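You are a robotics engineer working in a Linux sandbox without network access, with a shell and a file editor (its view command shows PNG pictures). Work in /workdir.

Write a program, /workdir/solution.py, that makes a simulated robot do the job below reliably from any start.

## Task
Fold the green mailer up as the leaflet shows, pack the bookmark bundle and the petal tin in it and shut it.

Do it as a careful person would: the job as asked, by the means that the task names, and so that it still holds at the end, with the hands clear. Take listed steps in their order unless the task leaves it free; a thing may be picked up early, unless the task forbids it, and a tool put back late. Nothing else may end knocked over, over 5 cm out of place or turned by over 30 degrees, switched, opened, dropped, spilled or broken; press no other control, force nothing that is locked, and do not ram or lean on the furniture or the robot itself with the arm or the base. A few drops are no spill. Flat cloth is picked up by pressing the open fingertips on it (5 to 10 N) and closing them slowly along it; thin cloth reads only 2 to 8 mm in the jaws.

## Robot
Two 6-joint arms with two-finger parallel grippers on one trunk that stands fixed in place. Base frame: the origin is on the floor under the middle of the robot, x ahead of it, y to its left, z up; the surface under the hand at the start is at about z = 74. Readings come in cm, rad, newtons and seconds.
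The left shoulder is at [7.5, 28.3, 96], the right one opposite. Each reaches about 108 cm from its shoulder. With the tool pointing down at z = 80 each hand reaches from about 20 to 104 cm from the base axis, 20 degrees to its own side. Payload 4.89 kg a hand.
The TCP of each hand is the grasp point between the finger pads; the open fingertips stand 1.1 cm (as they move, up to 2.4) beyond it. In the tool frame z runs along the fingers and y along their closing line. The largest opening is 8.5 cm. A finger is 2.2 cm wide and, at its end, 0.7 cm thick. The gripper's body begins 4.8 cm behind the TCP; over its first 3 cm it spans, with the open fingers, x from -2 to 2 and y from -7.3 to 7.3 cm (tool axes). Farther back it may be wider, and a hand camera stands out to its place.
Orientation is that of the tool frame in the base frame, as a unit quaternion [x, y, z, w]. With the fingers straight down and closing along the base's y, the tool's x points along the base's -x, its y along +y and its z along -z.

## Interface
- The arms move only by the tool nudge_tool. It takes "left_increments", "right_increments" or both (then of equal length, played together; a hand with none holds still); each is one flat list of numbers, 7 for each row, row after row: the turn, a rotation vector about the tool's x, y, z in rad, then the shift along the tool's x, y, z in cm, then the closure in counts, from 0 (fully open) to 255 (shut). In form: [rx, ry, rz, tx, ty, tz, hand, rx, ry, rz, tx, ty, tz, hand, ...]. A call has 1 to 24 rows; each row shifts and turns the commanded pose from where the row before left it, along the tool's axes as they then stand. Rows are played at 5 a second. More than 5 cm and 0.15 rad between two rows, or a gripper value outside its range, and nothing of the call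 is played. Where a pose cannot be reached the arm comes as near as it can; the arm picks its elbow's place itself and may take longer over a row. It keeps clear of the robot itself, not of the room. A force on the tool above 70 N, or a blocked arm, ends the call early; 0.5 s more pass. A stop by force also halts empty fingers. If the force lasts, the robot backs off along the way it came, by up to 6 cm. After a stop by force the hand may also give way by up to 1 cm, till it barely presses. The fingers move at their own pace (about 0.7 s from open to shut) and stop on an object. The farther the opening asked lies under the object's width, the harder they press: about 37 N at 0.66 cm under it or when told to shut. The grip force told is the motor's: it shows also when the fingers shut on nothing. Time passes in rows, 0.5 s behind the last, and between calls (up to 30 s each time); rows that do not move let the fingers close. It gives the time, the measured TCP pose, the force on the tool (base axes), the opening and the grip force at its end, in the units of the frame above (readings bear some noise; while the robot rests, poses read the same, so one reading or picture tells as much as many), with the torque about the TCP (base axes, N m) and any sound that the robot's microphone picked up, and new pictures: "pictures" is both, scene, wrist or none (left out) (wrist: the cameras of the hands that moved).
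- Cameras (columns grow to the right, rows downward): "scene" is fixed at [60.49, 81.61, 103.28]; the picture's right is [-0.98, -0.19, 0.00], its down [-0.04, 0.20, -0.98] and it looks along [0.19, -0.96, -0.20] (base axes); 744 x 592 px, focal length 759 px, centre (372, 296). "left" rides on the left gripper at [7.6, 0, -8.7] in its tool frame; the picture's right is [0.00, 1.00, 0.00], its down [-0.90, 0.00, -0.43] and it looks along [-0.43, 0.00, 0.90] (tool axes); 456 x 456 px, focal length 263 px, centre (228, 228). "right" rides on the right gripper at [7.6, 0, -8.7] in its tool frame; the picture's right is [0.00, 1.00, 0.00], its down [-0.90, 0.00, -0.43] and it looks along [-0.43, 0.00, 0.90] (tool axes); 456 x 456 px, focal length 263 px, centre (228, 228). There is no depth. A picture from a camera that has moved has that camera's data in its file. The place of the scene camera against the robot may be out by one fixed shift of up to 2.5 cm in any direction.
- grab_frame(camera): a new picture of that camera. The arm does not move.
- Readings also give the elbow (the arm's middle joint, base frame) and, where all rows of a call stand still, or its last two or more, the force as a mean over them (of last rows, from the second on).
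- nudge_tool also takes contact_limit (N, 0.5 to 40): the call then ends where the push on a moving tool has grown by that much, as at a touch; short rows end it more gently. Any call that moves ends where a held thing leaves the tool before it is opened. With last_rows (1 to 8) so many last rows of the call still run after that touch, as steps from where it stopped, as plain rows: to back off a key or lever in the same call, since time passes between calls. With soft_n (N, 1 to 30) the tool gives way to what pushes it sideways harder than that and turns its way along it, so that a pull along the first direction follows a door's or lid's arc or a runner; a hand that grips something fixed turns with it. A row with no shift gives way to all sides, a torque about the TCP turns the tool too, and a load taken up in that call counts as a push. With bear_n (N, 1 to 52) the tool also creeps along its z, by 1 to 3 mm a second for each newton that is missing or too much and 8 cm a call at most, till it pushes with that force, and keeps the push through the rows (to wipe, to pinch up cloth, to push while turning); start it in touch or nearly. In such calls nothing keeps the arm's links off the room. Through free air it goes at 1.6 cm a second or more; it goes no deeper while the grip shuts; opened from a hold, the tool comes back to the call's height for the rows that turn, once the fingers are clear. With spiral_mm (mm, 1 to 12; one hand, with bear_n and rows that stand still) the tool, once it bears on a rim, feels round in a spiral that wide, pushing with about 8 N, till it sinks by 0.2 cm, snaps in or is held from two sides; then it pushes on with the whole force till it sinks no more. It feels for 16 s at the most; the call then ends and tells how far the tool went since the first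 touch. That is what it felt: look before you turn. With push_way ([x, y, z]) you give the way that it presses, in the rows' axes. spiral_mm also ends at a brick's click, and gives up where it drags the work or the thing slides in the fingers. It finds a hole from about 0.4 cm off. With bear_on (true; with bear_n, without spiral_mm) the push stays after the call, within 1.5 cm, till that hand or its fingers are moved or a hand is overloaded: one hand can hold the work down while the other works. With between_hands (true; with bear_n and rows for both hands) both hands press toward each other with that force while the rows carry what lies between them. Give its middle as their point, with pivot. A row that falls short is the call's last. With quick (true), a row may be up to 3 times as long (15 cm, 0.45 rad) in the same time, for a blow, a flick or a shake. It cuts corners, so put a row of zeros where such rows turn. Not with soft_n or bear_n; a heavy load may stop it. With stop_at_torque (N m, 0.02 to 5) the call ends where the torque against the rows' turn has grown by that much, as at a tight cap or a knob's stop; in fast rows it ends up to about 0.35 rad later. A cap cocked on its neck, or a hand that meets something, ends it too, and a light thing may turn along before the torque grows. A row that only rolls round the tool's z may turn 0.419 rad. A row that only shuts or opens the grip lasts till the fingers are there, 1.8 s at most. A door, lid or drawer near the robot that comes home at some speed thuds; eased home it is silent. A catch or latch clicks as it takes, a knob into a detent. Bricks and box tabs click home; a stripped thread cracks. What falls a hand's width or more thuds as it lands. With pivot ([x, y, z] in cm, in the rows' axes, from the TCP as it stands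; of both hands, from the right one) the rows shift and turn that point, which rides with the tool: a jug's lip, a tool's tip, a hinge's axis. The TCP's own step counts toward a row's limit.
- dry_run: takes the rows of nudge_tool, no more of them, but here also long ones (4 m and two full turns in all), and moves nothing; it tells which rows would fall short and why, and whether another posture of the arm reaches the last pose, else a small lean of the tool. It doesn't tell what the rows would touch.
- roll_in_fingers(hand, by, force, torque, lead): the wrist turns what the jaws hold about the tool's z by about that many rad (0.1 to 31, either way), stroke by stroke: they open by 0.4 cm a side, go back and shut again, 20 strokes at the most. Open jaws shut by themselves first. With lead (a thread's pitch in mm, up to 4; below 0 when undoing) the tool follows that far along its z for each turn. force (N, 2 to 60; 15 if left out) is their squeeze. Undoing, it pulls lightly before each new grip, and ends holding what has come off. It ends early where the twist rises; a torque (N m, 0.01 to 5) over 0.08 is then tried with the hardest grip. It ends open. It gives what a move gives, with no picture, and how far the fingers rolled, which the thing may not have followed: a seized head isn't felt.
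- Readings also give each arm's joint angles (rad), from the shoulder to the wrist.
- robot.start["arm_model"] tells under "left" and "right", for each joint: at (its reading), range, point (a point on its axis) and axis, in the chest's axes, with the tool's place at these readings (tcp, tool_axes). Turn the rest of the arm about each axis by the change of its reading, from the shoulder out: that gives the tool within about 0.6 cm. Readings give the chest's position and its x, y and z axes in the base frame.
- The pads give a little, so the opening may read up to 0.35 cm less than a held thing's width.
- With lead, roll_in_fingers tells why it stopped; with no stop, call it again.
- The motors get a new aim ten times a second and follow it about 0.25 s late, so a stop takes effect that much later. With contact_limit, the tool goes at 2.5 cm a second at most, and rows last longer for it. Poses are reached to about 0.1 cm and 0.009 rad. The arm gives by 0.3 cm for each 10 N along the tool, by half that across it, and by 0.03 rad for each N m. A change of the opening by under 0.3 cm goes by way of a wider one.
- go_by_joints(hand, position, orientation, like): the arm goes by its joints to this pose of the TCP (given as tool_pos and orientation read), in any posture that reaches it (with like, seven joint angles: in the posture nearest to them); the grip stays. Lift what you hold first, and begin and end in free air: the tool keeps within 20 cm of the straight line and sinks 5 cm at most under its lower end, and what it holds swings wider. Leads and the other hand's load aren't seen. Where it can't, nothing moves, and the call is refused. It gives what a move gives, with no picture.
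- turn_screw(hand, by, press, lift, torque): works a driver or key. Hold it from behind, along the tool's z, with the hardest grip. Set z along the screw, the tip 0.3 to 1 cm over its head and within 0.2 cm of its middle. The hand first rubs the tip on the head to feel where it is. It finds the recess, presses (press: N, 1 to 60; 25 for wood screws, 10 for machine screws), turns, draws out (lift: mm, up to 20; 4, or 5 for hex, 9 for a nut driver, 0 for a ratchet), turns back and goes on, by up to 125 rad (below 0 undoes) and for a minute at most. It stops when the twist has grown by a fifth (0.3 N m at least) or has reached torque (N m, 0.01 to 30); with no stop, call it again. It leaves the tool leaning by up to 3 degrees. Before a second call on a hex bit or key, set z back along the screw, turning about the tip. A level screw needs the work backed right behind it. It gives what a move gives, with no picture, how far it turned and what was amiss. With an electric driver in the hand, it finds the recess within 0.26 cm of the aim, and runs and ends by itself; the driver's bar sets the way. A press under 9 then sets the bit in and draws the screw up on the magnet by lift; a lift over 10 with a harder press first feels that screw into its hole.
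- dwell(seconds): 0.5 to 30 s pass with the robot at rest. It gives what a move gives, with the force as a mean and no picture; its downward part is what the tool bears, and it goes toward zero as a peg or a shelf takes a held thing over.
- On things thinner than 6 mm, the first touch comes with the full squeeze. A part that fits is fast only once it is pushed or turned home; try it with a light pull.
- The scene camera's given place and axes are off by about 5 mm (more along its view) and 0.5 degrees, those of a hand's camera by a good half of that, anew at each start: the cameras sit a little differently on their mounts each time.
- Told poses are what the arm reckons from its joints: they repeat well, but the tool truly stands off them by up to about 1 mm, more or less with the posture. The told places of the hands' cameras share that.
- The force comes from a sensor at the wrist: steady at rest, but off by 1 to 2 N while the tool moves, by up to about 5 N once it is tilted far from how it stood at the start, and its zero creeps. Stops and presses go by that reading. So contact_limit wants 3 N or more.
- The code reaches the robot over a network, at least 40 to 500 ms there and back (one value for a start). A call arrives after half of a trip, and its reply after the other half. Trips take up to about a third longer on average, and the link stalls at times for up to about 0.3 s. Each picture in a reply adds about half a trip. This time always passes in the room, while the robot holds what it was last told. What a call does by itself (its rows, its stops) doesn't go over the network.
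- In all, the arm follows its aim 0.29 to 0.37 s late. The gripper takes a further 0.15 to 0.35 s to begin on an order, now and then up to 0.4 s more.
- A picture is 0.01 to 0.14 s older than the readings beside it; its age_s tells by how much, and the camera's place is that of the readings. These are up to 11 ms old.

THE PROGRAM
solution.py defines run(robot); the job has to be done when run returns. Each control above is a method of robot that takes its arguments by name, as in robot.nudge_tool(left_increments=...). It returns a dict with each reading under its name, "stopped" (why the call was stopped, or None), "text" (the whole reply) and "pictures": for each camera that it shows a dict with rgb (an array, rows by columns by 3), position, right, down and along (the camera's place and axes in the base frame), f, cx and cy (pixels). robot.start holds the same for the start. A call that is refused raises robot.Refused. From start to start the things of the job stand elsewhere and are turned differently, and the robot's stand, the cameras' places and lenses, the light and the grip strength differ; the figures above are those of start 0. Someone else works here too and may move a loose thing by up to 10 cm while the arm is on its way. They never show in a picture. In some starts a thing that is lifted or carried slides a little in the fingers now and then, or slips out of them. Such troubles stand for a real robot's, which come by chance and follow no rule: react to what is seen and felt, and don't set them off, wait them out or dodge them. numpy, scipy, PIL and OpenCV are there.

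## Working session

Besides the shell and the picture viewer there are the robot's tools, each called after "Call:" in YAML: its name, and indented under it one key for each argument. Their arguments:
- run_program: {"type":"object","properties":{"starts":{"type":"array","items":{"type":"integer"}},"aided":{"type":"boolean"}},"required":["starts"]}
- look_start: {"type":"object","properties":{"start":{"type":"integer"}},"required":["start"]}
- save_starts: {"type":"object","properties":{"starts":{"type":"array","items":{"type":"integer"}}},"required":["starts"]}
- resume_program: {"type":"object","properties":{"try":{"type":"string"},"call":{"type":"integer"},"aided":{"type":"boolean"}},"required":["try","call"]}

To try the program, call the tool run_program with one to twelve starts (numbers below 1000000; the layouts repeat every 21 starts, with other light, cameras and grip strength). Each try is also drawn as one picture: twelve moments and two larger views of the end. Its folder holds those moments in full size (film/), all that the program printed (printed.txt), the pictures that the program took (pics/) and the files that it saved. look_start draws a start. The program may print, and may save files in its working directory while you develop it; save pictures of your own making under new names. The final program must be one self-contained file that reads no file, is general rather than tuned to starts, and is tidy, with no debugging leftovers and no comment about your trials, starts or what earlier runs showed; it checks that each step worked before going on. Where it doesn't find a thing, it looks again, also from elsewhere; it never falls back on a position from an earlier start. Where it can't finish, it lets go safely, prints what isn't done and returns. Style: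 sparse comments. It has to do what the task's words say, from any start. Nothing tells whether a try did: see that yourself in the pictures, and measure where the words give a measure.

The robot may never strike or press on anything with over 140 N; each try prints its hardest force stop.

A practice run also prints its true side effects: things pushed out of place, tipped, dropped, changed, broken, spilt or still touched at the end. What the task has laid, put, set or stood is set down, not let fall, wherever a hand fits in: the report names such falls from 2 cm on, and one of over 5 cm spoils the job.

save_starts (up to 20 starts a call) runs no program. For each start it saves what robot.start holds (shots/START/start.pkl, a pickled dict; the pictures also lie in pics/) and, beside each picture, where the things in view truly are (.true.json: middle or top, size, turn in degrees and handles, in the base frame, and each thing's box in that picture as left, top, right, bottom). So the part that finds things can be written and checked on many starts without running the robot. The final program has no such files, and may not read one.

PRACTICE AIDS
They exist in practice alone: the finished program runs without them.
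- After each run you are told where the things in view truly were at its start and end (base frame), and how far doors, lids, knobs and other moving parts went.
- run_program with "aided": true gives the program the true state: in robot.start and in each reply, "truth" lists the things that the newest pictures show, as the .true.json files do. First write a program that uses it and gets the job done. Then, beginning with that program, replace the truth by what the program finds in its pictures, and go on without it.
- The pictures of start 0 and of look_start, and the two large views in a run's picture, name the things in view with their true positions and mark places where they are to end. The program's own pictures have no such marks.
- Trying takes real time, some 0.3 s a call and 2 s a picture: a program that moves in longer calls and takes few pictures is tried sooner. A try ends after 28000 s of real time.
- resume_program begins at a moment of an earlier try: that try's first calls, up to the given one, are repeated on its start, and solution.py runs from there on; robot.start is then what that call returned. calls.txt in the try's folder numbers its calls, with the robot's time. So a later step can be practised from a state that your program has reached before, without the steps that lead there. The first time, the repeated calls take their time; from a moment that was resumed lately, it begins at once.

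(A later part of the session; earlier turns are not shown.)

Call:
run_program:
  starts: [43,49,55,56,59,62]
  aided: true

```text
start 43: the program ran to its end; ended at 711 s after 264 calls; force stops 1, the hardest at 70 N; side effects: none; picture: runs/048_start43/film.png
truly, at the start (base frame, cm): green mailer middle [86.4, 2.2, 74.1], turned 129.0 degrees; bookmark bundle middle [86.8, 32.1, 74.8], turned -32.0 degrees; green mailer inside top [86.1, 1.9, 74.3], turned 129.0 degrees; petal tin middle [93.2, -31.1, 74.9], turned 129.0 degrees; green mailer right inner wall middle [74.6, 16.6, 74.1], turned to 0.0 degrees (shut 90.0, open 0.0); green mailer right wall top middle [76.6, 14.2, 74.1], turned to 0.0 degrees (shut 90.0, open 0.0); green mailer right back ear middle [72.6, 5.7, 74.1], turned to 0.0 degrees (shut 90.0, open 0.0); green mailer right outer wall middle [78.6, 11.7, 74.1], turned to -0.0 degrees (shut 90.0, open 0.0); green mailer right lid wing middle [66.7, -0.6, 74.1], turned to 0.0 degrees (shut 90.0, open 0.0); green mailer right front ear middle [85.6, 16.4, 74.1], turned to -0.0 degrees (shut 90.0, open 0.0)
truly, at the end (base frame, cm): green mailer middle [69.2, 6.6, 74.1], turned -89.0 degrees; green mailer left wall top middle [69.0, 15.6, 79.9], turned to 92.1 degrees (shut 90.0, open 0.0); green mailer right wall top middle [69.4, -2.5, 80.0], turned to 90.4 degrees (shut 90.0, open 0.0); green mailer lid middle [69.7, 6.6, 80.1], turned to 91.6 degrees (shut 90.0, open 0.0); green mailer right front ear middle [66.0, -2.5, 77.1], turned to 89.4 degrees (shut 90.0, open 0.0); green mailer left lid wing middle [69.4, 14.7, 78.0], turned to 90.3 degrees (shut 90.0, open 0.0); green mailer right lid wing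 middle [69.7, -1.6, 78.0], turned to 90.2 degrees (shut 90.0, open 0.0); green mailer left front ear middle [65.6, 15.5, 77.1], turned to 89.4 degrees (shut 90.0, open 0.0); green mailer left outer wall middle [69.0, 15.9, 77.1], turned to 89.5 degrees (shut 90.0, open 0.0); green mailer right outer wall middle [69.4, -2.8, 77.1], turned to 89.5 degrees (shut 90.0, open 0.0); green mailer right inner wall middle [69.3, -2.1, 77.1], turned to 88.9 degrees (shut 90.0, open 0.0); green mailer left inner wall middle [69.0, 15.2, 77.1], turned to 87.2 degrees (shut 90.0, open 0.0); green mailer tuck flap middle [64.0, 6.5, 77.8], turned to 86.4 degrees (shut 90.0, open 0.0); green mailer front wall middle [63.3, 6.4, 77.0], turned to 85.4 degrees (shut 90.0, open 0.0); green mailer back wall middle [75.0, 6.7, 77.1], turned to 86.2 degrees (shut 90.0, open 0.0)
truly, parts that move: green mailer right inner wall turns from 90 (shut) to 0 (open) degrees: 0 at the start, 0 to 109 on the way, 88.9 at the end; green mailer right wall top turns from 90 (shut) to 0 (open) degrees: 0 at the start, -0.1 to 98.1 on the way, 90.4 at the end; green mailer right back ear turns from 90 (shut) to 0 (open) degrees: 0 at the start, -2.9 to 161.3 on the way, 89.4 at the end; green mailer right outer wall turns from 90 (shut) to 0 (open) degrees: -0 at the start, -0.6 to 90.4 on the way, 89.5 at the end; green mailer right lid wing turns from 90 (shut) to 0 (open) degrees: 0 at the start, 0 to 172 on the way, 90.2 at the end; green mailer right front ear turns from 90 (shut) to 0 (open) degrees: -0 at the start, -2.7 to 163.1 on the way, 89.4 at the end; green mailer tuck flap turns from 90 (shut) to 0 (open) degrees: -0 at the start, -0 to 106.8 on the way, 86.4 at the end; green mailer front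 wall turns from 90 (shut) to 0 (open) degrees: 0 at the start, 0 to 135.9 on the way, 85.4 at the end

start 49: the program ran to its end; ended at 156 s after 71 calls; force stops 0; side effects: none; picture: runs/048_start49/film.png
truly, at the start (base frame, cm): green mailer middle [68.3, -41.4, 74.1], turned -98.0 degrees; bookmark bundle middle [95.6, -26.6, 74.8], turned 56.0 degrees; green mailer inside top [68.7, -41.4, 74.3], turned -98.0 degrees; petal tin middle [41.5, -60.0, 74.9], turned -129.0 degrees; green mailer left inner wall middle [70.8, -22.9, 74.1], turned to 0.0 degrees (shut 90.0, open 0.0); green mailer left front ear middle [61.5, -28.9, 74.1], turned to -0.0 degrees (shut 90.0, open 0.0); green mailer left wall top middle [70.4, -26.0, 74.1], turned to 0.0 degrees (shut 90.0, open 0.0); green mailer left outer wall middle [69.9, -29.3, 74.1], turned to -0.0 degrees (shut 90.0, open 0.0)
truly, at the end (base frame, cm): green mailer middle [83.1, -9.9, 74.2], turned -132.0 degrees; bookmark bundle middle [48.6, -45.5, 74.8], turned 58.0 degrees; green mailer inside top [83.4, -10.2, 74.3], turned -132.0 degrees; petal tin middle [41.5, -60.0, 74.9], turned -129.0 degrees; green mailer front wall middle [76.7, -4.2, 74.2], turned to 0.1 degrees (shut 90.0, open 0.0); green mailer left front ear middle [84.5, 4.3, 74.2], turned to 0.0 degrees (shut 90.0, open 0.0); green mailer left outer wall middle [91.3, -0.8, 74.2], turned to -0.0 degrees (shut 90.0, open 0.0); green mailer back wall middle [89.4, -15.6, 74.2], turned to -0.0 degrees (shut 90.0, open 0.0); green mailer right front ear middle [69.1, -12.8, 74.2], turned to 0.0 degrees (shut 90.0, open 0.0); green mailer left wall top middle [93.4, 1.6, 74.2], turned to 0.2 degrees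 (shut 90.0, open 0.0); green mailer right outer wall middle [74.9, -19.0, 74.2], turned to 0.0 degrees (shut 90.0, open 0.0); green mailer left back ear middle [97.0, -7.0, 74.2], turned to 0.0 degrees (shut 90.0, open 0.0); green mailer left inner wall middle [95.5, 4.0, 74.2], turned to 0.3 degrees (shut 90.0, open 0.0); green mailer right wall top middle [72.7, -21.4, 74.2], turned to 0.0 degrees (shut 90.0, open 0.0); green mailer right back ear middle [81.7, -24.1, 74.2], turned to 0.1 degrees (shut 90.0, open 0.0); green mailer right inner wall middle [70.6, -23.8, 74.2], turned to 0.0 degrees (shut 90.0, open 0.0)
truly, parts that move: green mailer left inner wall turns from 90 (shut) to 0 (open) degrees: 0 at the start, 0 to 0.4 on the way, 0.3 at the end; green mailer left front ear turns from 90 (shut) to 0 (open) degrees: -0 at the start, -0 to -0 on the way, 0 at the end; green mailer left wall top turns from 90 (shut) to 0 (open) degrees: 0 at the start, -0.2 to 0.2 on the way, 0.2 at the end; green mailer left outer wall turns from 90 (shut) to 0 (open) degrees: -0 at the start, -0 to -0 on the way, -0 at the end; green mailer front wall turns from 90 (shut) to 0 (open) degrees: 0 at the start, 0 to 0.1 on the way, 0.1 at the end; green mailer left back ear turns from 90 (shut) to 0 (open) degrees: 0 at the start, 0 to 0 on the way, 0 at the end; green mailer left lid wing turns from 90 (shut) to 0 (open) degrees: 0 at the start, 0 to 0 on the way, 0 at the end; green mailer back wall turns from 90 (shut) to 0 (open) degrees: -0 at the start, -0 to -0 on the way, -0 at the end

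start 55: the program ran to its end; ended at 699 s after 261 calls; force stops 0; side effects: none; picture: runs/048_start55/film.png
truly, at the start (base frame, cm): green mailer middle [76.0, -11.6, 74.1], turned -50.0 degrees; bookmark bundle middle [73.3, 18.9, 74.8], turned 1.0 degrees; green mailer inside top [76.3, -11.4, 74.3], turned -50.0 degrees; petal tin middle [72.4, -46.0, 74.9], turned -90.0 degrees; green mailer left inner wall middle [64.1, 2.7, 74.1], turned to 0.0 degrees (shut 90.0, open 0.0); green mailer right front ear middle [76.9, -25.8, 74.1], turned to -0.0 degrees (shut 90.0, open 0.0); green mailer left wall top middle [66.1, 0.3, 74.1], turned to 0.0 degrees (shut 90.0, open 0.0); green mailer left outer wall middle [68.2, -2.2, 74.1], turned to -0.0 degrees (shut 90.0, open 0.0); green mailer front wall middle [69.5, -17.1, 74.1], turned to 0.0 degrees (shut 90.0, open 0.0); green mailer left front ear middle [62.2, -8.2, 74.1], turned to -0.0 degrees (shut 90.0, open 0.0); green mailer left back ear middle [75.1, 2.6, 74.1], turned to 0.0 degrees (shut 90.0, open 0.0); green mailer right wall top middle [85.9, -23.5, 74.1], turned to 0.0 degrees (shut 90.0, open 0.0); green mailer right inner wall middle [87.9, -26.0, 74.1], turned to 0.0 degrees (shut 90.0, open 0.0); green mailer right outer wall middle [83.8, -21.0, 74.1], turned to -0.0 degrees (shut 90.0, open 0.0); green mailer left lid wing middle [82.5, 7.2, 74.1], turned to 0.0 degrees (shut 90.0, open 0.0)
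truly, at the end (base frame, cm): green mailer middle [67.8, 6.3, 74.1], turned -90.0 degrees; green mailer left wall top middle [67.8, 15.3, 79.9], turned to 91.9 degrees (shut 90.0, open 0.0); green mailer right wall top middle [67.8, -2.7, 80.0], turned to 90.3 degrees (shut 90.0, open 0.0); green mailer left front ear middle [64.4, 15.3, 77.1], turned to 89.5 degrees (shut 90.0, open 0.0); green mailer lid middle [68.2, 6.3, 79.9], turned to 92.5 degrees (shut 90.0, open 0.0); green mailer left lid wing middle [68.1, 14.5, 77.8], turned to 89.8 degrees (shut 90.0, open 0.0); green mailer right front ear middle [64.5, -2.7, 77.1], turned to 89.5 degrees (shut 90.0, open 0.0); green mailer right lid wing middle [68.1, -1.9, 77.8], turned to 88.9 degrees (shut 90.0, open 0.0); green mailer left outer wall middle [67.8, 15.7, 77.1], turned to 89.5 degrees (shut 90.0, open 0.0); green mailer left inner wall middle [67.8, 15.0, 77.1], turned to 87.4 degrees (shut 90.0, open 0.0); green mailer right outer wall middle [67.8, -3.0, 77.1], turned to 89.5 degrees (shut 90.0, open 0.0); green mailer right inner wall middle [67.8, -2.3, 77.1], turned to 89.0 degrees (shut 90.0, open 0.0); green mailer tuck flap middle [62.6, 6.3, 77.4], turned to 86.3 degrees (shut 90.0, open 0.0); green mailer front wall middle [62.0, 6.3, 77.0], turned to 86.1 degrees (shut 90.0, open 0.0); green mailer back wall middle [73.6, 6.3, 77.1], turned to 87.6 degrees (shut 90.0, open 0.0)
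truly, parts that move: green mailer left inner wall turns from 90 (shut) to 0 (open) degrees: 0 at the start, 0 to 109.5 on the way, 87.4 at the end; green mailer right front ear turns from 90 (shut) to 0 (open) degrees: -0 at the start, -2.6 to 164.7 on the way, 89.5 at the end; green mailer left wall top turns from 90 (shut) to 0 (open) degrees: 0 at the start, 0 to 98 on the way, 91.9 at the end; green mailer left outer wall turns from 90 (shut) to 0 (open) degrees: -0 at the start, -0 to 90.3 on the way, 89.5 at the end; green mailer front wall turns from 90 (shut) to 0 (open) degrees: 0 at the start, -0.1 to 135.8 on the way, 86.1 at the end; green mailer left front ear turns from 90 (shut) to 0 (open) degrees: -0 at the start, -2.6 to 168.1 on the way, 89.5 at the end; green mailer left back ear turns from 90 (shut) to 0 (open) degrees: 0 at the start, -2.9 to 161.7 on the way, 89.5 at the end; green mailer right wall top turns from 90 (shut) to 0 (open) degrees: 0 at the start, 0 to 97.8 on the way, 90.3 at the end

start 56: the program ran to its end; ended at 702 s after 285 calls; force stops 0; side effects: none; picture: runs/048_start56/film.png
truly, at the start (base frame, cm): green mailer middle [75.9, 1.4, 74.1], turned -127.0 degrees; bookmark bundle middle [92.6, 30.7, 74.8], turned 65.0 degrees; green mailer inside top [76.2, 1.1, 74.3], turned -127.0 degrees; petal tin middle [76.7, -24.2, 74.9], turned -168.0 degrees; green mailer left front ear middle [76.1, 15.6, 74.1], turned to -0.0 degrees (shut 90.0, open 0.0); green mailer right inner wall middle [64.6, -13.5, 74.1], turned to 0.0 degrees (shut 90.0, open 0.0); green mailer right wall top middle [66.5, -11.0, 74.1], turned to 0.0 degrees (shut 90.0, open 0.0); green mailer left inner wall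 middle [87.2, 16.2, 74.1], turned to 0.0 degrees (shut 90.0, open 0.0); green mailer left wall top middle [85.2, 13.7, 74.1], turned to 0.0 degrees (shut 90.0, open 0.0); green mailer right outer wall middle [68.5, -8.4, 74.1], turned to -0.0 degrees (shut 90.0, open 0.0); green mailer right back ear middle [75.6, -12.9, 74.1], turned to 0.0 degrees (shut 90.0, open 0.0); green mailer left outer wall middle [83.3, 11.1, 74.1], turned to -0.0 degrees (shut 90.0, open 0.0); green mailer front wall middle [69.1, 6.5, 74.1], turned to 0.0 degrees (shut 90.0, open 0.0); green mailer right front ear middle [62.2, -2.7, 74.1], turned to -0.0 degrees (shut 90.0, open 0.0); green mailer right lid wing middle [83.2, -17.2, 74.1], turned to 0.0 degrees (shut 90.0, open 0.0); green mailer back wall middle [82.7, -3.8, 74.1], turned to -0.0 degrees (shut 90.0, open 0.0)
truly, at the end (base frame, cm): green mailer middle [69.2, 6.6, 74.1], turned -89.0 degrees; green mailer left wall top middle [68.9, 15.6, 79.9], turned to 91.3 degrees (shut 90.0, open 0.0); green mailer right wall top middle [69.4, -2.5, 80.0], turned to 90.0 degrees (shut 90.0, open 0.0); green mailer lid middle [69.7, 6.6, 80.0], turned to 93.0 degrees (shut 90.0, open 0.0); green mailer right front ear middle [66.1, -2.5, 77.1], turned to 89.5 degrees (shut 90.0, open 0.0); green mailer left front ear middle [65.6, 15.5, 77.1], turned to 89.5 degrees (shut 90.0, open 0.0); green mailer left lid wing middle [69.4, 14.8, 77.9], turned to 88.8 degrees (shut 90.0, open 0.0); green mailer right lid wing middle [69.8, -1.7, 77.9], turned to 88.8 degrees (shut 90.0, open 0.0); green mailer left outer wall middle [68.9, 15.9, 77.1], turned to 89.5 degrees (shut 90.0, open 0.0); green mailer left inner wall middle [69.0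, 15.2, 77.1], turned to 88.0 degrees (shut 90.0, open 0.0); green mailer right outer wall middle [69.4, -2.8, 77.1], turned to 89.5 degrees (shut 90.0, open 0.0); green mailer right inner wall middle [69.4, -2.1, 77.1], turned to 89.3 degrees (shut 90.0, open 0.0); green mailer tuck flap middle [64.0, 6.4, 77.6], turned to 85.6 degrees (shut 90.0, open 0.0); green mailer front wall middle [63.4, 6.4, 77.0], turned to 86.7 degrees (shut 90.0, open 0.0); green mailer back wall middle [75.0, 6.7, 77.1], turned to 86.1 degrees (shut 90.0, open 0.0)
truly, parts that move: green mailer left front ear turns from 90 (shut) to 0 (open) degrees: -0 at the start, -5.1 to 164.4 on the way, 89.5 at the end; green mailer right inner wall turns from 90 (shut) to 0 (open) degrees: 0 at the start, -0.2 to 109.9 on the way, 89.3 at the end; green mailer right wall top turns from 90 (shut) to 0 (open) degrees: 0 at the start, -0.2 to 96.1 on the way, 90 at the end; green mailer left inner wall turns from 90 (shut) to 0 (open) degrees: 0 at the start, 0 to 109.2 on the way, 88 at the end; green mailer left wall top turns from 90 (shut) to 0 (open) degrees: 0 at the start, 0 to 96.2 on the way, 91.3 at the end; green mailer right outer wall turns from 90 (shut) to 0 (open) degrees: -0 at the start, -0 to 90.4 on the way, 89.5 at the end; green mailer right back ear turns from 90 (shut) to 0 (open) degrees: 0 at the start, -2.1 to 161.5 on the way, 89.5 at the end; green mailer left outer wall turns from 90 (shut) to 0 (open) degrees: -0 at the start, -0.1 to 90.4 on the way, 89.5 at the end

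start 59: the program ran to its end; ended at 638 s after 247 calls; force stops 0; side effects: none; picture: runs/048_start59/film.png
truly, at the start (base frame, cm): green mailer middle [73.7, 1.5, 74.1], turned -102.0 degrees; bookmark bundle middle [91.9, 28.4, 74.8], turned 113.0 degrees; green mailer inside top [74.1, 1.4, 74.3], turned -102.0 degrees; petal tin middle [100.0, -28.5, 74.9], turned -10.0 degrees; green mailer left front ear middle [67.7, 14.4, 74.1], turned to -0.0 degrees (shut 90.0, open 0.0); green mailer right front ear middle [63.1, -8.1, 74.1], turned to -0.0 degrees (shut 90.0, open 0.0); green mailer left inner wall middle [77.4, 19.7, 74.1], turned to 0.0 degrees (shut 90.0, open 0.0); green mailer left wall top middle [76.8, 16.6, 74.1], turned to 0.0 degrees (shut 90.0, open 0.0); green mailer right inner wall middle [69.9, -16.8, 74.1], turned to 0.0 degrees (shut 90.0, open 0.0); green mailer right wall top middle [70.5, -13.7, 74.1], turned to 0.0 degrees (shut 90.0, open 0.0); green mailer left outer wall middle [76.1, 13.5, 74.1], turned to -0.0 degrees (shut 90.0, open 0.0); green mailer right outer wall middle [71.2, -10.5, 74.1], turned to -0.0 degrees (shut 90.0, open 0.0); green mailer front wall middle [65.3, 3.2, 74.1], turned to 0.0 degrees (shut 90.0, open 0.0); green mailer left back ear middle [84.2, 11.0, 74.1], turned to 0.0 degrees (shut 90.0, open 0.0); green mailer right back ear middle [79.6, -11.5, 74.1], turned to 0.0 degrees (shut 90.0, open 0.0)
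truly, at the end (base frame, cm): green mailer middle [69.2, 6.6, 74.1], turned -87.0 degrees; green mailer left wall top middle [68.8, 15.7, 79.9], turned to 91.3 degrees (shut 90.0, open 0.0); green mailer right wall top middle [69.6, -2.4, 79.9], turned to 90.7 degrees (shut 90.0, open 0.0); green mailer lid middle [69.8, 6.7, 80.1], turned to 91.9 degrees (shut 90.0, open 0.0); green mailer left lid wing middle [69.2, 14.9, 78.0], turned to 88.8 degrees (shut 90.0, open 0.0); green mailer right lid wing middle [69.9, -1.6, 78.0], turned to 88.8 degrees (shut 90.0, open 0.0); green mailer right front ear middle [66.3, -2.5, 77.1], turned to 89.5 degrees (shut 90.0, open 0.0); green mailer left front ear middle [65.5, 15.5, 77.1], turned to 89.5 degrees (shut 90.0, open 0.0); green mailer left outer wall middle [68.8, 16.0, 77.1], turned to 89.5 degrees (shut 90.0, open 0.0); green mailer left inner wall middle [68.8, 15.3, 77.1], turned to 88.0 degrees (shut 90.0, open 0.0); green mailer right outer wall middle [69.6, -2.7, 77.1], turned to 89.5 degrees (shut 90.0, open 0.0); green mailer right inner wall middle [69.6, -2.0, 77.1], turned to 88.6 degrees (shut 90.0, open 0.0); green mailer tuck flap middle [64.0, 6.4, 77.8], turned to 86.3 degrees (shut 90.0, open 0.0); green mailer front wall middle [63.4, 6.4, 77.0], turned to 86.5 degrees (shut 90.0, open 0.0); green mailer back wall middle [75.0, 6.9, 77.1], turned to 85.9 degrees (shut 90.0, open 0.0)
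truly, parts that move: green mailer left front ear turns from 90 (shut) to 0 (open) degrees: -0 at the start, -3 to 164.4 on the way, 89.5 at the end; green mailer right front ear turns from 90 (shut) to 0 (open) degrees: -0 at the start, -3 to 163.4 on the way, 89.5 at the end; green mailer left inner wall turns from 90 (shut) to 0 (open) degrees: 0 at the start, 0 to 109.8 on the way, 88 at the end; green mailer left wall top turns from 90 (shut) to 0 (open) degrees: 0 at the start, 0 to 98 on the way, 91.3 at the end; green mailer right inner wall turns from 90 (shut) to 0 (open) degrees: 0 at the start, 0 to 108.4 on the way, 88.6 at the end; green mailer right wall top turns from 90 (shut) to 0 (open) degrees: 0 at the start, 0 to 97.9 on the way, 90.7 at the end; green mailer left outer wall turns from 90 (shut) to 0 (open) degrees: -0 at the start, -0 to 90.3 on the way, 89.5 at the end; green mailer right outer wall turns from 90 (shut) to 0 (open) degrees: -0 at the start, -0 to 90.4 on the way, 89.5 at the end

start 62: the program ran to its end; ended at 691 s after 243 calls; force stops 0; side effects: none; picture: runs/048_start62/film.png
truly, at the start (base frame, cm): green mailer middle [77.3, -6.6, 74.1], turned -49.0 degrees; bookmark bundle middle [82.7, 24.0, 74.8], turned 104.0 degrees; green mailer inside top [77.6, -6.3, 74.3], turned -49.0 degrees; petal tin middle [68.8, -42.7, 74.9], turned 23.0 degrees; green mailer right front ear middle [78.5, -20.8, 74.1], turned to -0.0 degrees (shut 90.0, open 0.0); green mailer front wall middle [70.8, -12.2, 74.1], turned to 0.0 degrees (shut 90.0, open 0.0); green mailer left inner wall middle [64.9, 7.5, 74.1], turned to 0.0 degrees (shut 90.0, open 0.0); green mailer left wall top middle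 [67.0, 5.1, 74.1], turned to 0.0 degrees (shut 90.0, open 0.0); green mailer right outer wall middle [85.3, -15.8, 74.1], turned to -0.0 degrees (shut 90.0, open 0.0); green mailer right wall top middle [87.5, -18.2, 74.1], turned to 0.0 degrees (shut 90.0, open 0.0); green mailer left outer wall middle [69.2, 2.6, 74.1], turned to -0.0 degrees (shut 90.0, open 0.0); green mailer left front ear middle [63.4, -3.5, 74.1], turned to -0.0 degrees (shut 90.0, open 0.0); green mailer right inner wall middle [89.6, -20.6, 74.1], turned to 0.0 degrees (shut 90.0, open 0.0); green mailer left back ear middle [76.0, 7.6, 74.1], turned to 0.0 degrees (shut 90.0, open 0.0); green mailer right back ear middle [91.2, -9.7, 74.1], turned to 0.0 degrees (shut 90.0, open 0.0); green mailer left lid wing middle [83.3, 12.4, 74.1], turned to 0.0 degrees (shut 90.0, open 0.0)
truly, at the end (base frame, cm): green mailer middle [68.9, 6.1, 74.1], turned -90.0 degrees; green mailer left wall top middle [68.9, 15.2, 79.9], turned to 91.5 degrees (shut 90.0, open 0.0); green mailer right wall top middle [69.0, -2.9, 80.0], turned to 90.5 degrees (shut 90.0, open 0.0); green mailer left front ear middle [65.4, 15.1, 77.1], turned to 89.4 degrees (shut 90.0, open 0.0); green mailer right front ear middle [65.6, -2.9, 77.1], turned to 89.4 degrees (shut 90.0, open 0.0); green mailer lid middle [69.6, 6.1, 80.1], turned to 93.3 degrees (shut 90.0, open 0.0); green mailer left lid wing middle [69.4, 14.4, 77.9], turned to 89.1 degrees (shut 90.0, open 0.0); green mailer right lid wing middle [69.5, -2.1, 77.9], turned to 89.7 degrees (shut 90.0, open 0.0); green mailer left outer wall middle [68.9, 15.5, 77.1], turned to 89.5 degrees (shut 90.0, open 0.0); green mailer left inner wall middle [68.9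, 14.8, 77.1], turned to 87.8 degrees (shut 90.0, open 0.0); green mailer right outer wall middle [69.0, -3.2, 77.1], turned to 89.5 degrees (shut 90.0, open 0.0); green mailer right inner wall middle [69.0, -2.5, 77.1], turned to 88.8 degrees (shut 90.0, open 0.0); green mailer tuck flap middle [63.8, 6.1, 77.6], turned to 84.6 degrees (shut 90.0, open 0.0); green mailer front wall middle [63.0, 6.1, 77.0], turned to 84.5 degrees (shut 90.0, open 0.0); green mailer back wall middle [74.8, 6.2, 77.1], turned to 85.4 degrees (shut 90.0, open 0.0)
truly, parts that move: green mailer right front ear turns from 90 (shut) to 0 (open) degrees: -0 at the start, -3 to 163.4 on the way, 89.4 at the end; green mailer front wall turns from 90 (shut) to 0 (open) degrees: 0 at the start, 0 to 136 on the way, 84.5 at the end; green mailer left inner wall turns from 90 (shut) to 0 (open) degrees: 0 at the start, 0 to 109.9 on the way, 87.8 at the end; green mailer left wall top turns from 90 (shut) to 0 (open) degrees: 0 at the start, 0 to 97.3 on the way, 91.5 at the end; green mailer right outer wall turns from 90 (shut) to 0 (open) degrees: -0 at the start, -0 to 90.4 on the way, 89.5 at the end; green mailer right wall top turns from 90 (shut) to 0 (open) degrees: 0 at the start, -0.1 to 97.5 on the way, 90.5 at the end; green mailer left outer wall turns from 90 (shut) to 0 (open) degrees: -0 at the start, -0 to 90.3 on the way, 89.5 at the end; green mailer left front ear turns from 90 (shut) to 0 (open) degrees: -0 at the start, -3 to 165.4 on the way, 89.4 at the end
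```

```bash
cd /workdir; dev/logs 048 "NOTE|SETB|TROUB|s square_walls M|seat_tabs 7|roll_|push_lid|draw" 170 | sed -E 's/ [RL][fb]e=[0-9]+//g; s/seat_tabs.*\| |seat_tabs.* M [-0-9. ]+/seat /'
```

```text
== 048_start43
 #20 NOTE stopped in row 5 (left hand): the force on the tool passed its limit at 70 N (the readings are from after the stop)
#20 43s SETBACK stopped in row 5 (left hand): the force on the tool passed its limit at 70 N (the readings are from after the stop); the commanded pose is now the measure
#154 423s square_walls M 69.1 6.3 -89 F=87 B=87 | err 0.05 0.10 -0.1 Rw+4
 #166 NOTE heard: click, click
#167 453s seat F=87 Rt=80 Ri=100 B=88
#177 469s roll_right M 69.2 6.4 -89 F=87 Ri=87 B=87 | err -0.01 0.07 0.4 Rbe-23 Rw+3 Rt-3 Ri+3
 #188 NOTE heard: click, click
#193 512s seat F=87 B=87 Lt=81 Li=99
#203 528s roll_left M 69.3 6.6 -89 Lt=94 Li=86 B=87 | err 0.03 0.09 -0.1 Rw+3 Lo+3 Lt-4 Li+4
#252 674s push_lid_flaps M 69.0 6.5 -89 T=40 Li=87 B=86 | err 0.03 0.08 0.2 T-5 Lt-3 Li+3
#264 710s push_lid M 69.2 6.6 -89 F=85 L=92 T=86 B=87 | err 0.11 0.05 -0.0 Rw-15
== 048_start49
#15 33s draw_near 1 173.5379248394728 [-4.99 0.33 0]
 #71 NOTE left hand out of reach, approached as far as the arm can: row 15 (row 15: joint 3 at its end (1 is at the shoulder); short by 1.2 cm and 0.017 rad)
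#71 156s TROUBLE Setback('out of reach') move:235 < travel:868 < views:886 < calibrate:935 < calibrate:1451 < bring_blank:1092 < run:1463
== 048_start55
#132 371s square_walls M 68.0 6.1 -90 F=87 B=87 | err 0.02 0.08 0.1 
 #146 NOTE heard: click, click
#147 404s seat F=86 Rt=81 Ri=100 B=89
#157 420s roll_right M 68.0 6.1 -90 F=86 Ri=86 B=87 | err -0.03 0.15 0.5 Rt-3 Ri+3
 #174 NOTE heard: click, click
#175 465s seat F=86 B=87 Lt=82 Li=98
#185 482s roll_left M 68.0 6.3 -90 Lt=93 Li=86 B=87 | err -0.06 0.15 0.2 Lo+3 Lt-4 Li+4
 #206 NOTE stopped in row 17 (right hand): the held thing left the tool
#249 661s push_lid_flaps M 67.7 6.3 -90 T=40 B=87 | err -0.12 0.18 0.2 Lw+4
#261 698s push_lid M 67.8 6.3 -90 F=86 B=88 L=92 T=86 | err 0.11 0.14 0.1 B+3 T-4 Lw+4
== 048_start56
#143 372s square_walls M 68.9 6.4 -88 F=87 B=85 | err 0.07 0.18 -0.1 
 #155 NOTE heard: click, click
#156 399s seat F=87 B=85 Rt=80 Ri=100
#166 414s roll_right M 69.0 6.5 -88 F=87 Ri=87 B=85 | err -0.05 0.16 0.2 Rbe-21 Rt-3 Ri+3
 #181 NOTE heard: click, click
#182 455s seat F=87 B=85 Lt=81 Li=99
#192 469s roll_left M 69.1 6.5 -88 Li=86 B=86 | err -0.05 0.09 0.5 Lo+3 Lt-3 Li+3
#205 498s draw_near -1 -163.36419526415844 [-5.6 -2.16 0]
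 #215 NOTE stopped in row 9 (left hand): the held thing left the tool
#272 667s push_lid_flaps M 68.9 6.5 -88 T=40 B=85 | err 0.03 0.17 0.4 T-4
 #279 NOTE stopped in row 6 (left hand): the held thing left the tool
#285 702s push_lid M 69.2 6.6 -89 F=87 B=86 L=93 T=86 | err 0.08 0.08 0.6 Rw-14
== 048_start59
#131 352s square_walls M 69.2 6.3 -89 F=87 B=87 | err -0.04 0.08 0.0 
 #143 NOTE heard: click, click
#144 381s seat F=87 Rt=80 Ri=100 B=87
#154 396s roll_right M 69.4 6.5 -88 F=87 Ri=86 B=87 | err -0.00 0.11 0.1 Rt-3 Ri+3
 #169 NOTE heard: click, click
#170 437s seat F=87 Lt=80 Li=100 B=87
#180 452s roll_left M 69.4 6.6 -88 Lt=93 Li=86 B=86 | err 0.02 0.09 0.0 Lt-3 Li+3
#196 501s draw_near 1 172.24826178672734 [-9.03 4.3 0]
#234 603s push_lid_flaps M 69.1 6.6 -87 T=40 B=87 | err 0.15 0.11 -0.1 L+4 T-5 Rw+4
 #241 NOTE stopped in row 5 (left hand): the held thing left the tool
#247 638s push_lid M 69.2 6.6 -87 F=86 L=92 T=86 B=86 | err 0.12 0.09 -0.3 Rw-11 B+3
== 048_start62
#131 383s square_walls M 68.7 6.0 -89 F=88 B=86 | err 0.02 0.05 -0.2 
 #143 NOTE heard: click, click
#144 414s seat F=87 B=86 Rt=83 Ri=98
#154 431s roll_right M 69.0 6.1 -89 F=87 Ri=87 B=86 | err 0.04 -0.02 0.3 Rbe-22 Rt-3 Ri+3 Lbe+3
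 #169 NOTE heard: click, click
#170 475s seat F=87 B=86 Rt=93 Lt=81 Li=100
#180 491s roll_left M 69.1 6.1 -89 Lt=93 Li=86 B=86 | err 0.00 0.02 -0.1 Lo+4 Lt-3 Li+4
#229 652s push_lid_flaps M 68.9 6.1 -90 T=40 B=85 | err 0.07 -0.03 0.4 
 #236 NOTE stopped in row 8 (left hand): the held thing left the tool
 #237 NOTE stopped in row 3 (left hand): the held thing left the tool
#243 690s push_lid M 68.9 6.1 -90 F=84 B=85 L=93 T=85 | err 0.02 0.04 0.5 B+3 Rw-16 Lw-16
```

```bash
cd /workdir; ls; ls dev dev/p; wc -l dev/p/*; cat dev/mk; cat dev/logs
```

```text
__pycache__
dev
pics
runs
shots
solution.py
start0
tmp
dev:
base0.py
lab.py
last
logs
mk
mock.py
ops0_proven.py
p
p_041
p_044
p_old
sheet.py
vis.py

dev/p:
core.py
dev.py
find.py
job.py
model.py
moves.py
ops0.py
  235 dev/p/core.py
  110 dev/p/dev.py
  155 dev/p/find.py
  563 dev/p/job.py
  247 dev/p/model.py
  156 dev/p/moves.py
  301 dev/p/ops0.py
 1767 total
#!/bin/bash
# mk "OPT updates" [run ck]   (mk final = no dev part)
cd /workdir; : > solution.py
for p in core model find moves job; do cat dev/p/$p.py >> solution.py; done
if [ "$1" != final ]; then
cat dev/p/dev.py >> solution.py; echo "OPT.update($1)" >> solution.py
if [ -n "$2" ]; then f=$(ls runs/$2*/ck_$3.json); echo "CK = json.loads('''$(cat $f)''')" >> solution.py; python3 -c "import json;print('resume','$(basename $(dirname $f))',json.load(open('$f'))['n'])"; fi
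[ -n "$EXTRA" ] && cat $EXTRA >> solution.py
fi
python3 -m py_compile solution.py
#!/bin/bash
# logs run [grep] [width]
for d in /workdir/runs/$1*/; do echo "== $(basename $d)"; cat $d/log.txt | sed -E 's/  +/ /g; s/\[ /[/g; s/ \]/]/g; s/-0\. /0 /g; s/\. / /g; s/\.\]/]/g; s/Rfe=9[01] //; s/Lfe=9[01] //; s/ Ro=90 Rt=8[01] Ri=9[89]/ R-ok/; s/ Lo=90 Lt=8[01] Li=9[89]/ L-ok/; s/ 0\.[01] (-?[0-9]+) t0 \|/ \1/; s/look //; s/array//g' | grep -v DONE | grep -E "${2:-.}" | cut -c1-${3:-170}; done
```

```bash
cd /workdir; cat dev/p/core.py
```

```text
import itertools
import re

import cv2
import numpy as np
from scipy import ndimage
from scipy.spatial.transform import Rotation

TABLE = 74.0
TIP = 2.4
FULL = 8.53
STIFFNESS = 20.0
RIGHT, LEFT = 1, -1
NAME = {RIGHT: "right", LEFT: "left"}
X, Y, UP = np.eye(3)
HALF = 0.15
GREEN, PINK = 0.06, 0.12


class Trouble(Exception):
    pass


class Setback(Trouble):
    pass


def vec(*values):
    return np.array(values, float)


def unit(v):
    return v / np.linalg.norm(v)


def cos(degrees):
    return np.cos(np.radians(degrees))


def sin(degrees):
    return np.sin(np.radians(degrees))


def wrap(degrees):
    return (degrees + 180) % 360 - 180


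def ramp(x, xs, ys):
    return float(np.interp(x, xs, ys))


def way(azimuth):
    return np.stack([cos(azimuth), sin(azimuth), 0 * azimuth], axis=-1)


def azimuth(v):
    return np.degrees(np.arctan2(v[1], v[0]))


def turn(axis, degrees):
    return Rotation.from_rotvec(np.asarray(axis, float) * np.radians(degrees)).as_matrix()


def attitude(camera, lean=0.0, toward=0.0):
    """Fingers down, the hand's camera on the given side, the wrist leaning toward an azimuth."""
    return turn(way(toward + 90), lean) @ turn(UP, camera) @ np.diag([1.0, -1.0, -1.0])


def reach_of_fingers(gap):
    """How far the fingertips stand behind their place when shut."""
    return np.sqrt(5.715 ** 2 - (gap / 2 - 0.55) ** 2) - 5.69


class Pose:
    """Where the ends of the shut fingers are, the tool's axes, and the opening."""

    def __init__(self, p, R, gap=0.0):
        self.p, self.R, self.gap = np.asarray(p, float), R, gap

    @property
    def tcp(self):
        return self.p - TIP * self.R[:, 2]

    @property
    def wrist(self):
        return self.p - 26.6 * self.R[:, 2]

    def moved(self, shift):
        return Pose(self.p + shift, self.R, self.gap)

    def raised(self, height):
        return self.moved(UP * height)

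    def backed(self, length):
        return self.moved(-length * self.R[:, 2])

    def opened(self, gap):
        return Pose(self.p, self.R, gap)

    def turned(self, R, about):
        return Pose(about + R @ (self.p - about), R @ self.R, self.gap)


def touching(point, push, R, gap=0.0):
    """The pose in which the fingertips, pushing along push, just touch a face at point."""
    n = R.T @ unit(push)
    ahead = reach_of_fingers(gap)
    corners = [vec(x, y * (gap / 2 + thick), ahead - back)
               for x in (-1, 1) for y in (-1, 1) for thick, back in ((0.6, 0.05), (1.2, 0.7))]
    lead = max(c @ n for c in corners)
    return Pose(point - lead * unit(push), R, gap)


def shoulder(side):
    return vec(6, -42 * side, 96)


def spare_reach(side, pose):
    return 89 - np.linalg.norm(pose.wrist - shoulder(side))


def viewpoint(target, bearing, lean, distance, gap=0.0):
    """The pose in which the hand's camera sees the target from that side and distance."""
    R = attitude(bearing, lean, bearing)
    return Pose(target - R @ (distance * vec(-0.12, 0, 1) + vec(7.6, 0, -8.7 - TIP)), R, gap)


class Place:
    """A frame on the table. The mailer's has x to its right side and y to its lid."""

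    def __init__(self, x, y, yaw):
        self.o, self.yaw, self.M = vec(x, y, TABLE), yaw, turn(UP, yaw)

    def point(self, p):
        return self.o + np.asarray(p, float) @ self.M.T

    def local(self, p):
        return (p - self.o) @ self.M

    def pose(self, pose, side):
        """A pose of this frame in the base frame; mirrored for the left side."""
        mirror = np.diag([side, 1.0, 1.0])
        return Pose(self.point(mirror @ pose.p), self.M @ mirror @ pose.R @ np.diag([1.0, side, 1.0]), pose.gap)

    def toward(self, goal, about=np.zeros(3)):
        """The places on the way to goal, turning about a point of this frame."""
        start, shift, swing = self.point(about), goal.point(about) - self.point(about), wrap(goal.yaw - self.yaw)
        places = []
        for t in np.linspace(0, 1, int(max(np.linalg.norm(shift) / 2, abs(swing) / 5)) + 2):
            yaw = self.yaw + t * swing
            places.append(Place(*(start + t * shift - turn(UP, yaw) @ about)[:2], yaw))
        return places


class Arms:
    def __init__(self, robot):
        self.robot, self.now, self.clicks, self.left_over = robot, robot.start, 0, {}
        self.aim = {side: self.measured(side, FULL) for side in NAME}

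    def read(self, side, what):
        return np.array(self.now[f"{NAME[side]}_{what}"], float)

    def measured(self, side, gap=None):
        R = Rotation.from_quat(self.read(side, "orientation")).as_matrix()
        return Pose(self.read(side, "tool_pos") + TIP * R[:, 2], R, self.gap(side) if gap is None else gap)

    def gap(self, side):
        return float(self.read(side, "finger_gap"))

    def force(self, side):
        return self.read(side, "wrist_force")

    @staticmethod
    def lean_and_heading(side, pose):
        """The heading is counted so that the wrist's last joint never has to pass its stop."""
        up = -pose.R[:, 2]
        axis = np.cross(UP, up)
        lean = axis / max(np.linalg.norm(axis), 1e-9) * np.arccos(np.clip(up[2], -1, 1))
        heading = azimuth(Rotation.from_rotvec(-lean).apply(pose.R[:, 0]))
        out = pose.wrist - shoulder(side)
        middle = azimuth(out) - side * np.degrees(np.arcsin(13.3 / max(np.hypot(*out[:2]), 20))) + 180
        return lean, middle + wrap(heading - middle)

    def steps(self, side, path, stride, swing):
        out, a = [], self.aim[side]
        for b in path:
            (lean_a, head_a), (lean_b, head_b) = self.lean_and_heading(side, a), self.lean_and_heading(side, b)
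            if abs(wrap(head_b - head_a)) < 20:
                head_b = head_a + wrap(head_b - head_a)
            leaning, turning = np.linalg.norm(lean_b - lean_a), np.radians(abs(head_b - head_a))
            coupling = max(np.linalg.norm(lean_a), np.linalg.norm(lean_b))
            angle = np.sqrt(leaning ** 2 + turning ** 2 + coupling * leaning * turning)
            n = max(1, int(np.ceil(max(np.linalg.norm(b.p - a.p) / stride, angle / swing) - 1e-6)))
            for t in np.arange(1, n + 1) / n:
                R = Rotation.from_rotvec(lean_a + t * (lean_b - lean_a)).as_matrix()
                out.append(Pose(a.p + t * (b.p - a.p), R @ attitude(head_a + t * (head_b - head_a)), b.gap))
            a = b
        return out

    def rows(self, side, steps):
        out, a = [], self.aim[side]
        for b in steps:
            out += [*Rotation.from_matrix(a.R.T @ b.R).as_rotvec(), *(a.R.T @ (b.tcp - a.tcp)),
                    round(255 * np.clip(1 - b.gap / FULL, 0, 1))]
            a = b
        return [float(v) for v in out]

    def play(self, paths, speed=18.0, swing=0.12, **options):
        """Moves the hands along their paths together. Gives why it was stopped, if it was."""
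        plan = {side: self.steps(side, path, speed / 5, swing) for side, path in paths.items()}
        n = max(map(len, plan.values()))
        plan = {side: steps + steps[-1:] * (n - len(steps)) for side, steps in plan.items()}
        for i in range(0, n, 24):
            part = {side: steps[i:i + 24] for side, steps in plan.items()}
            rows = {f"{NAME[side]}_increments": self.rows(side, steps) for side, steps in part.items()}
            self.now = self.robot.nudge_tool(**rows, **options)
            self.clicks += self.now["text"].count("click")
            why = self.now["stopped"] or "out of reach" in self.now["text"] and "out of reach"
            if why:
                row = min(i + int(next(iter(re.findall(r"row (\d+)", why)), 1)), n)
                self.left_over = {side: plan[side][row - 1:] if side in plan else [self.aim[side]] for side in NAME}
                self.aim = {side: self.measured(side, path[0].gap) for side, path in self.left_over.items()}
                return why
            self.aim.update({side: steps[-1] for side, steps in part.items()})
        return None

    def move(self, paths, **options):
        """Like play, where nothing should stop the hands. It goes on where card springs out of the fingers."""
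        for _ in range(4):
            why, paths = self.play(paths, **options), self.left_over
            if not why:
                return
            if "left the tool" not in why:
                break
        raise Setback(why)
```

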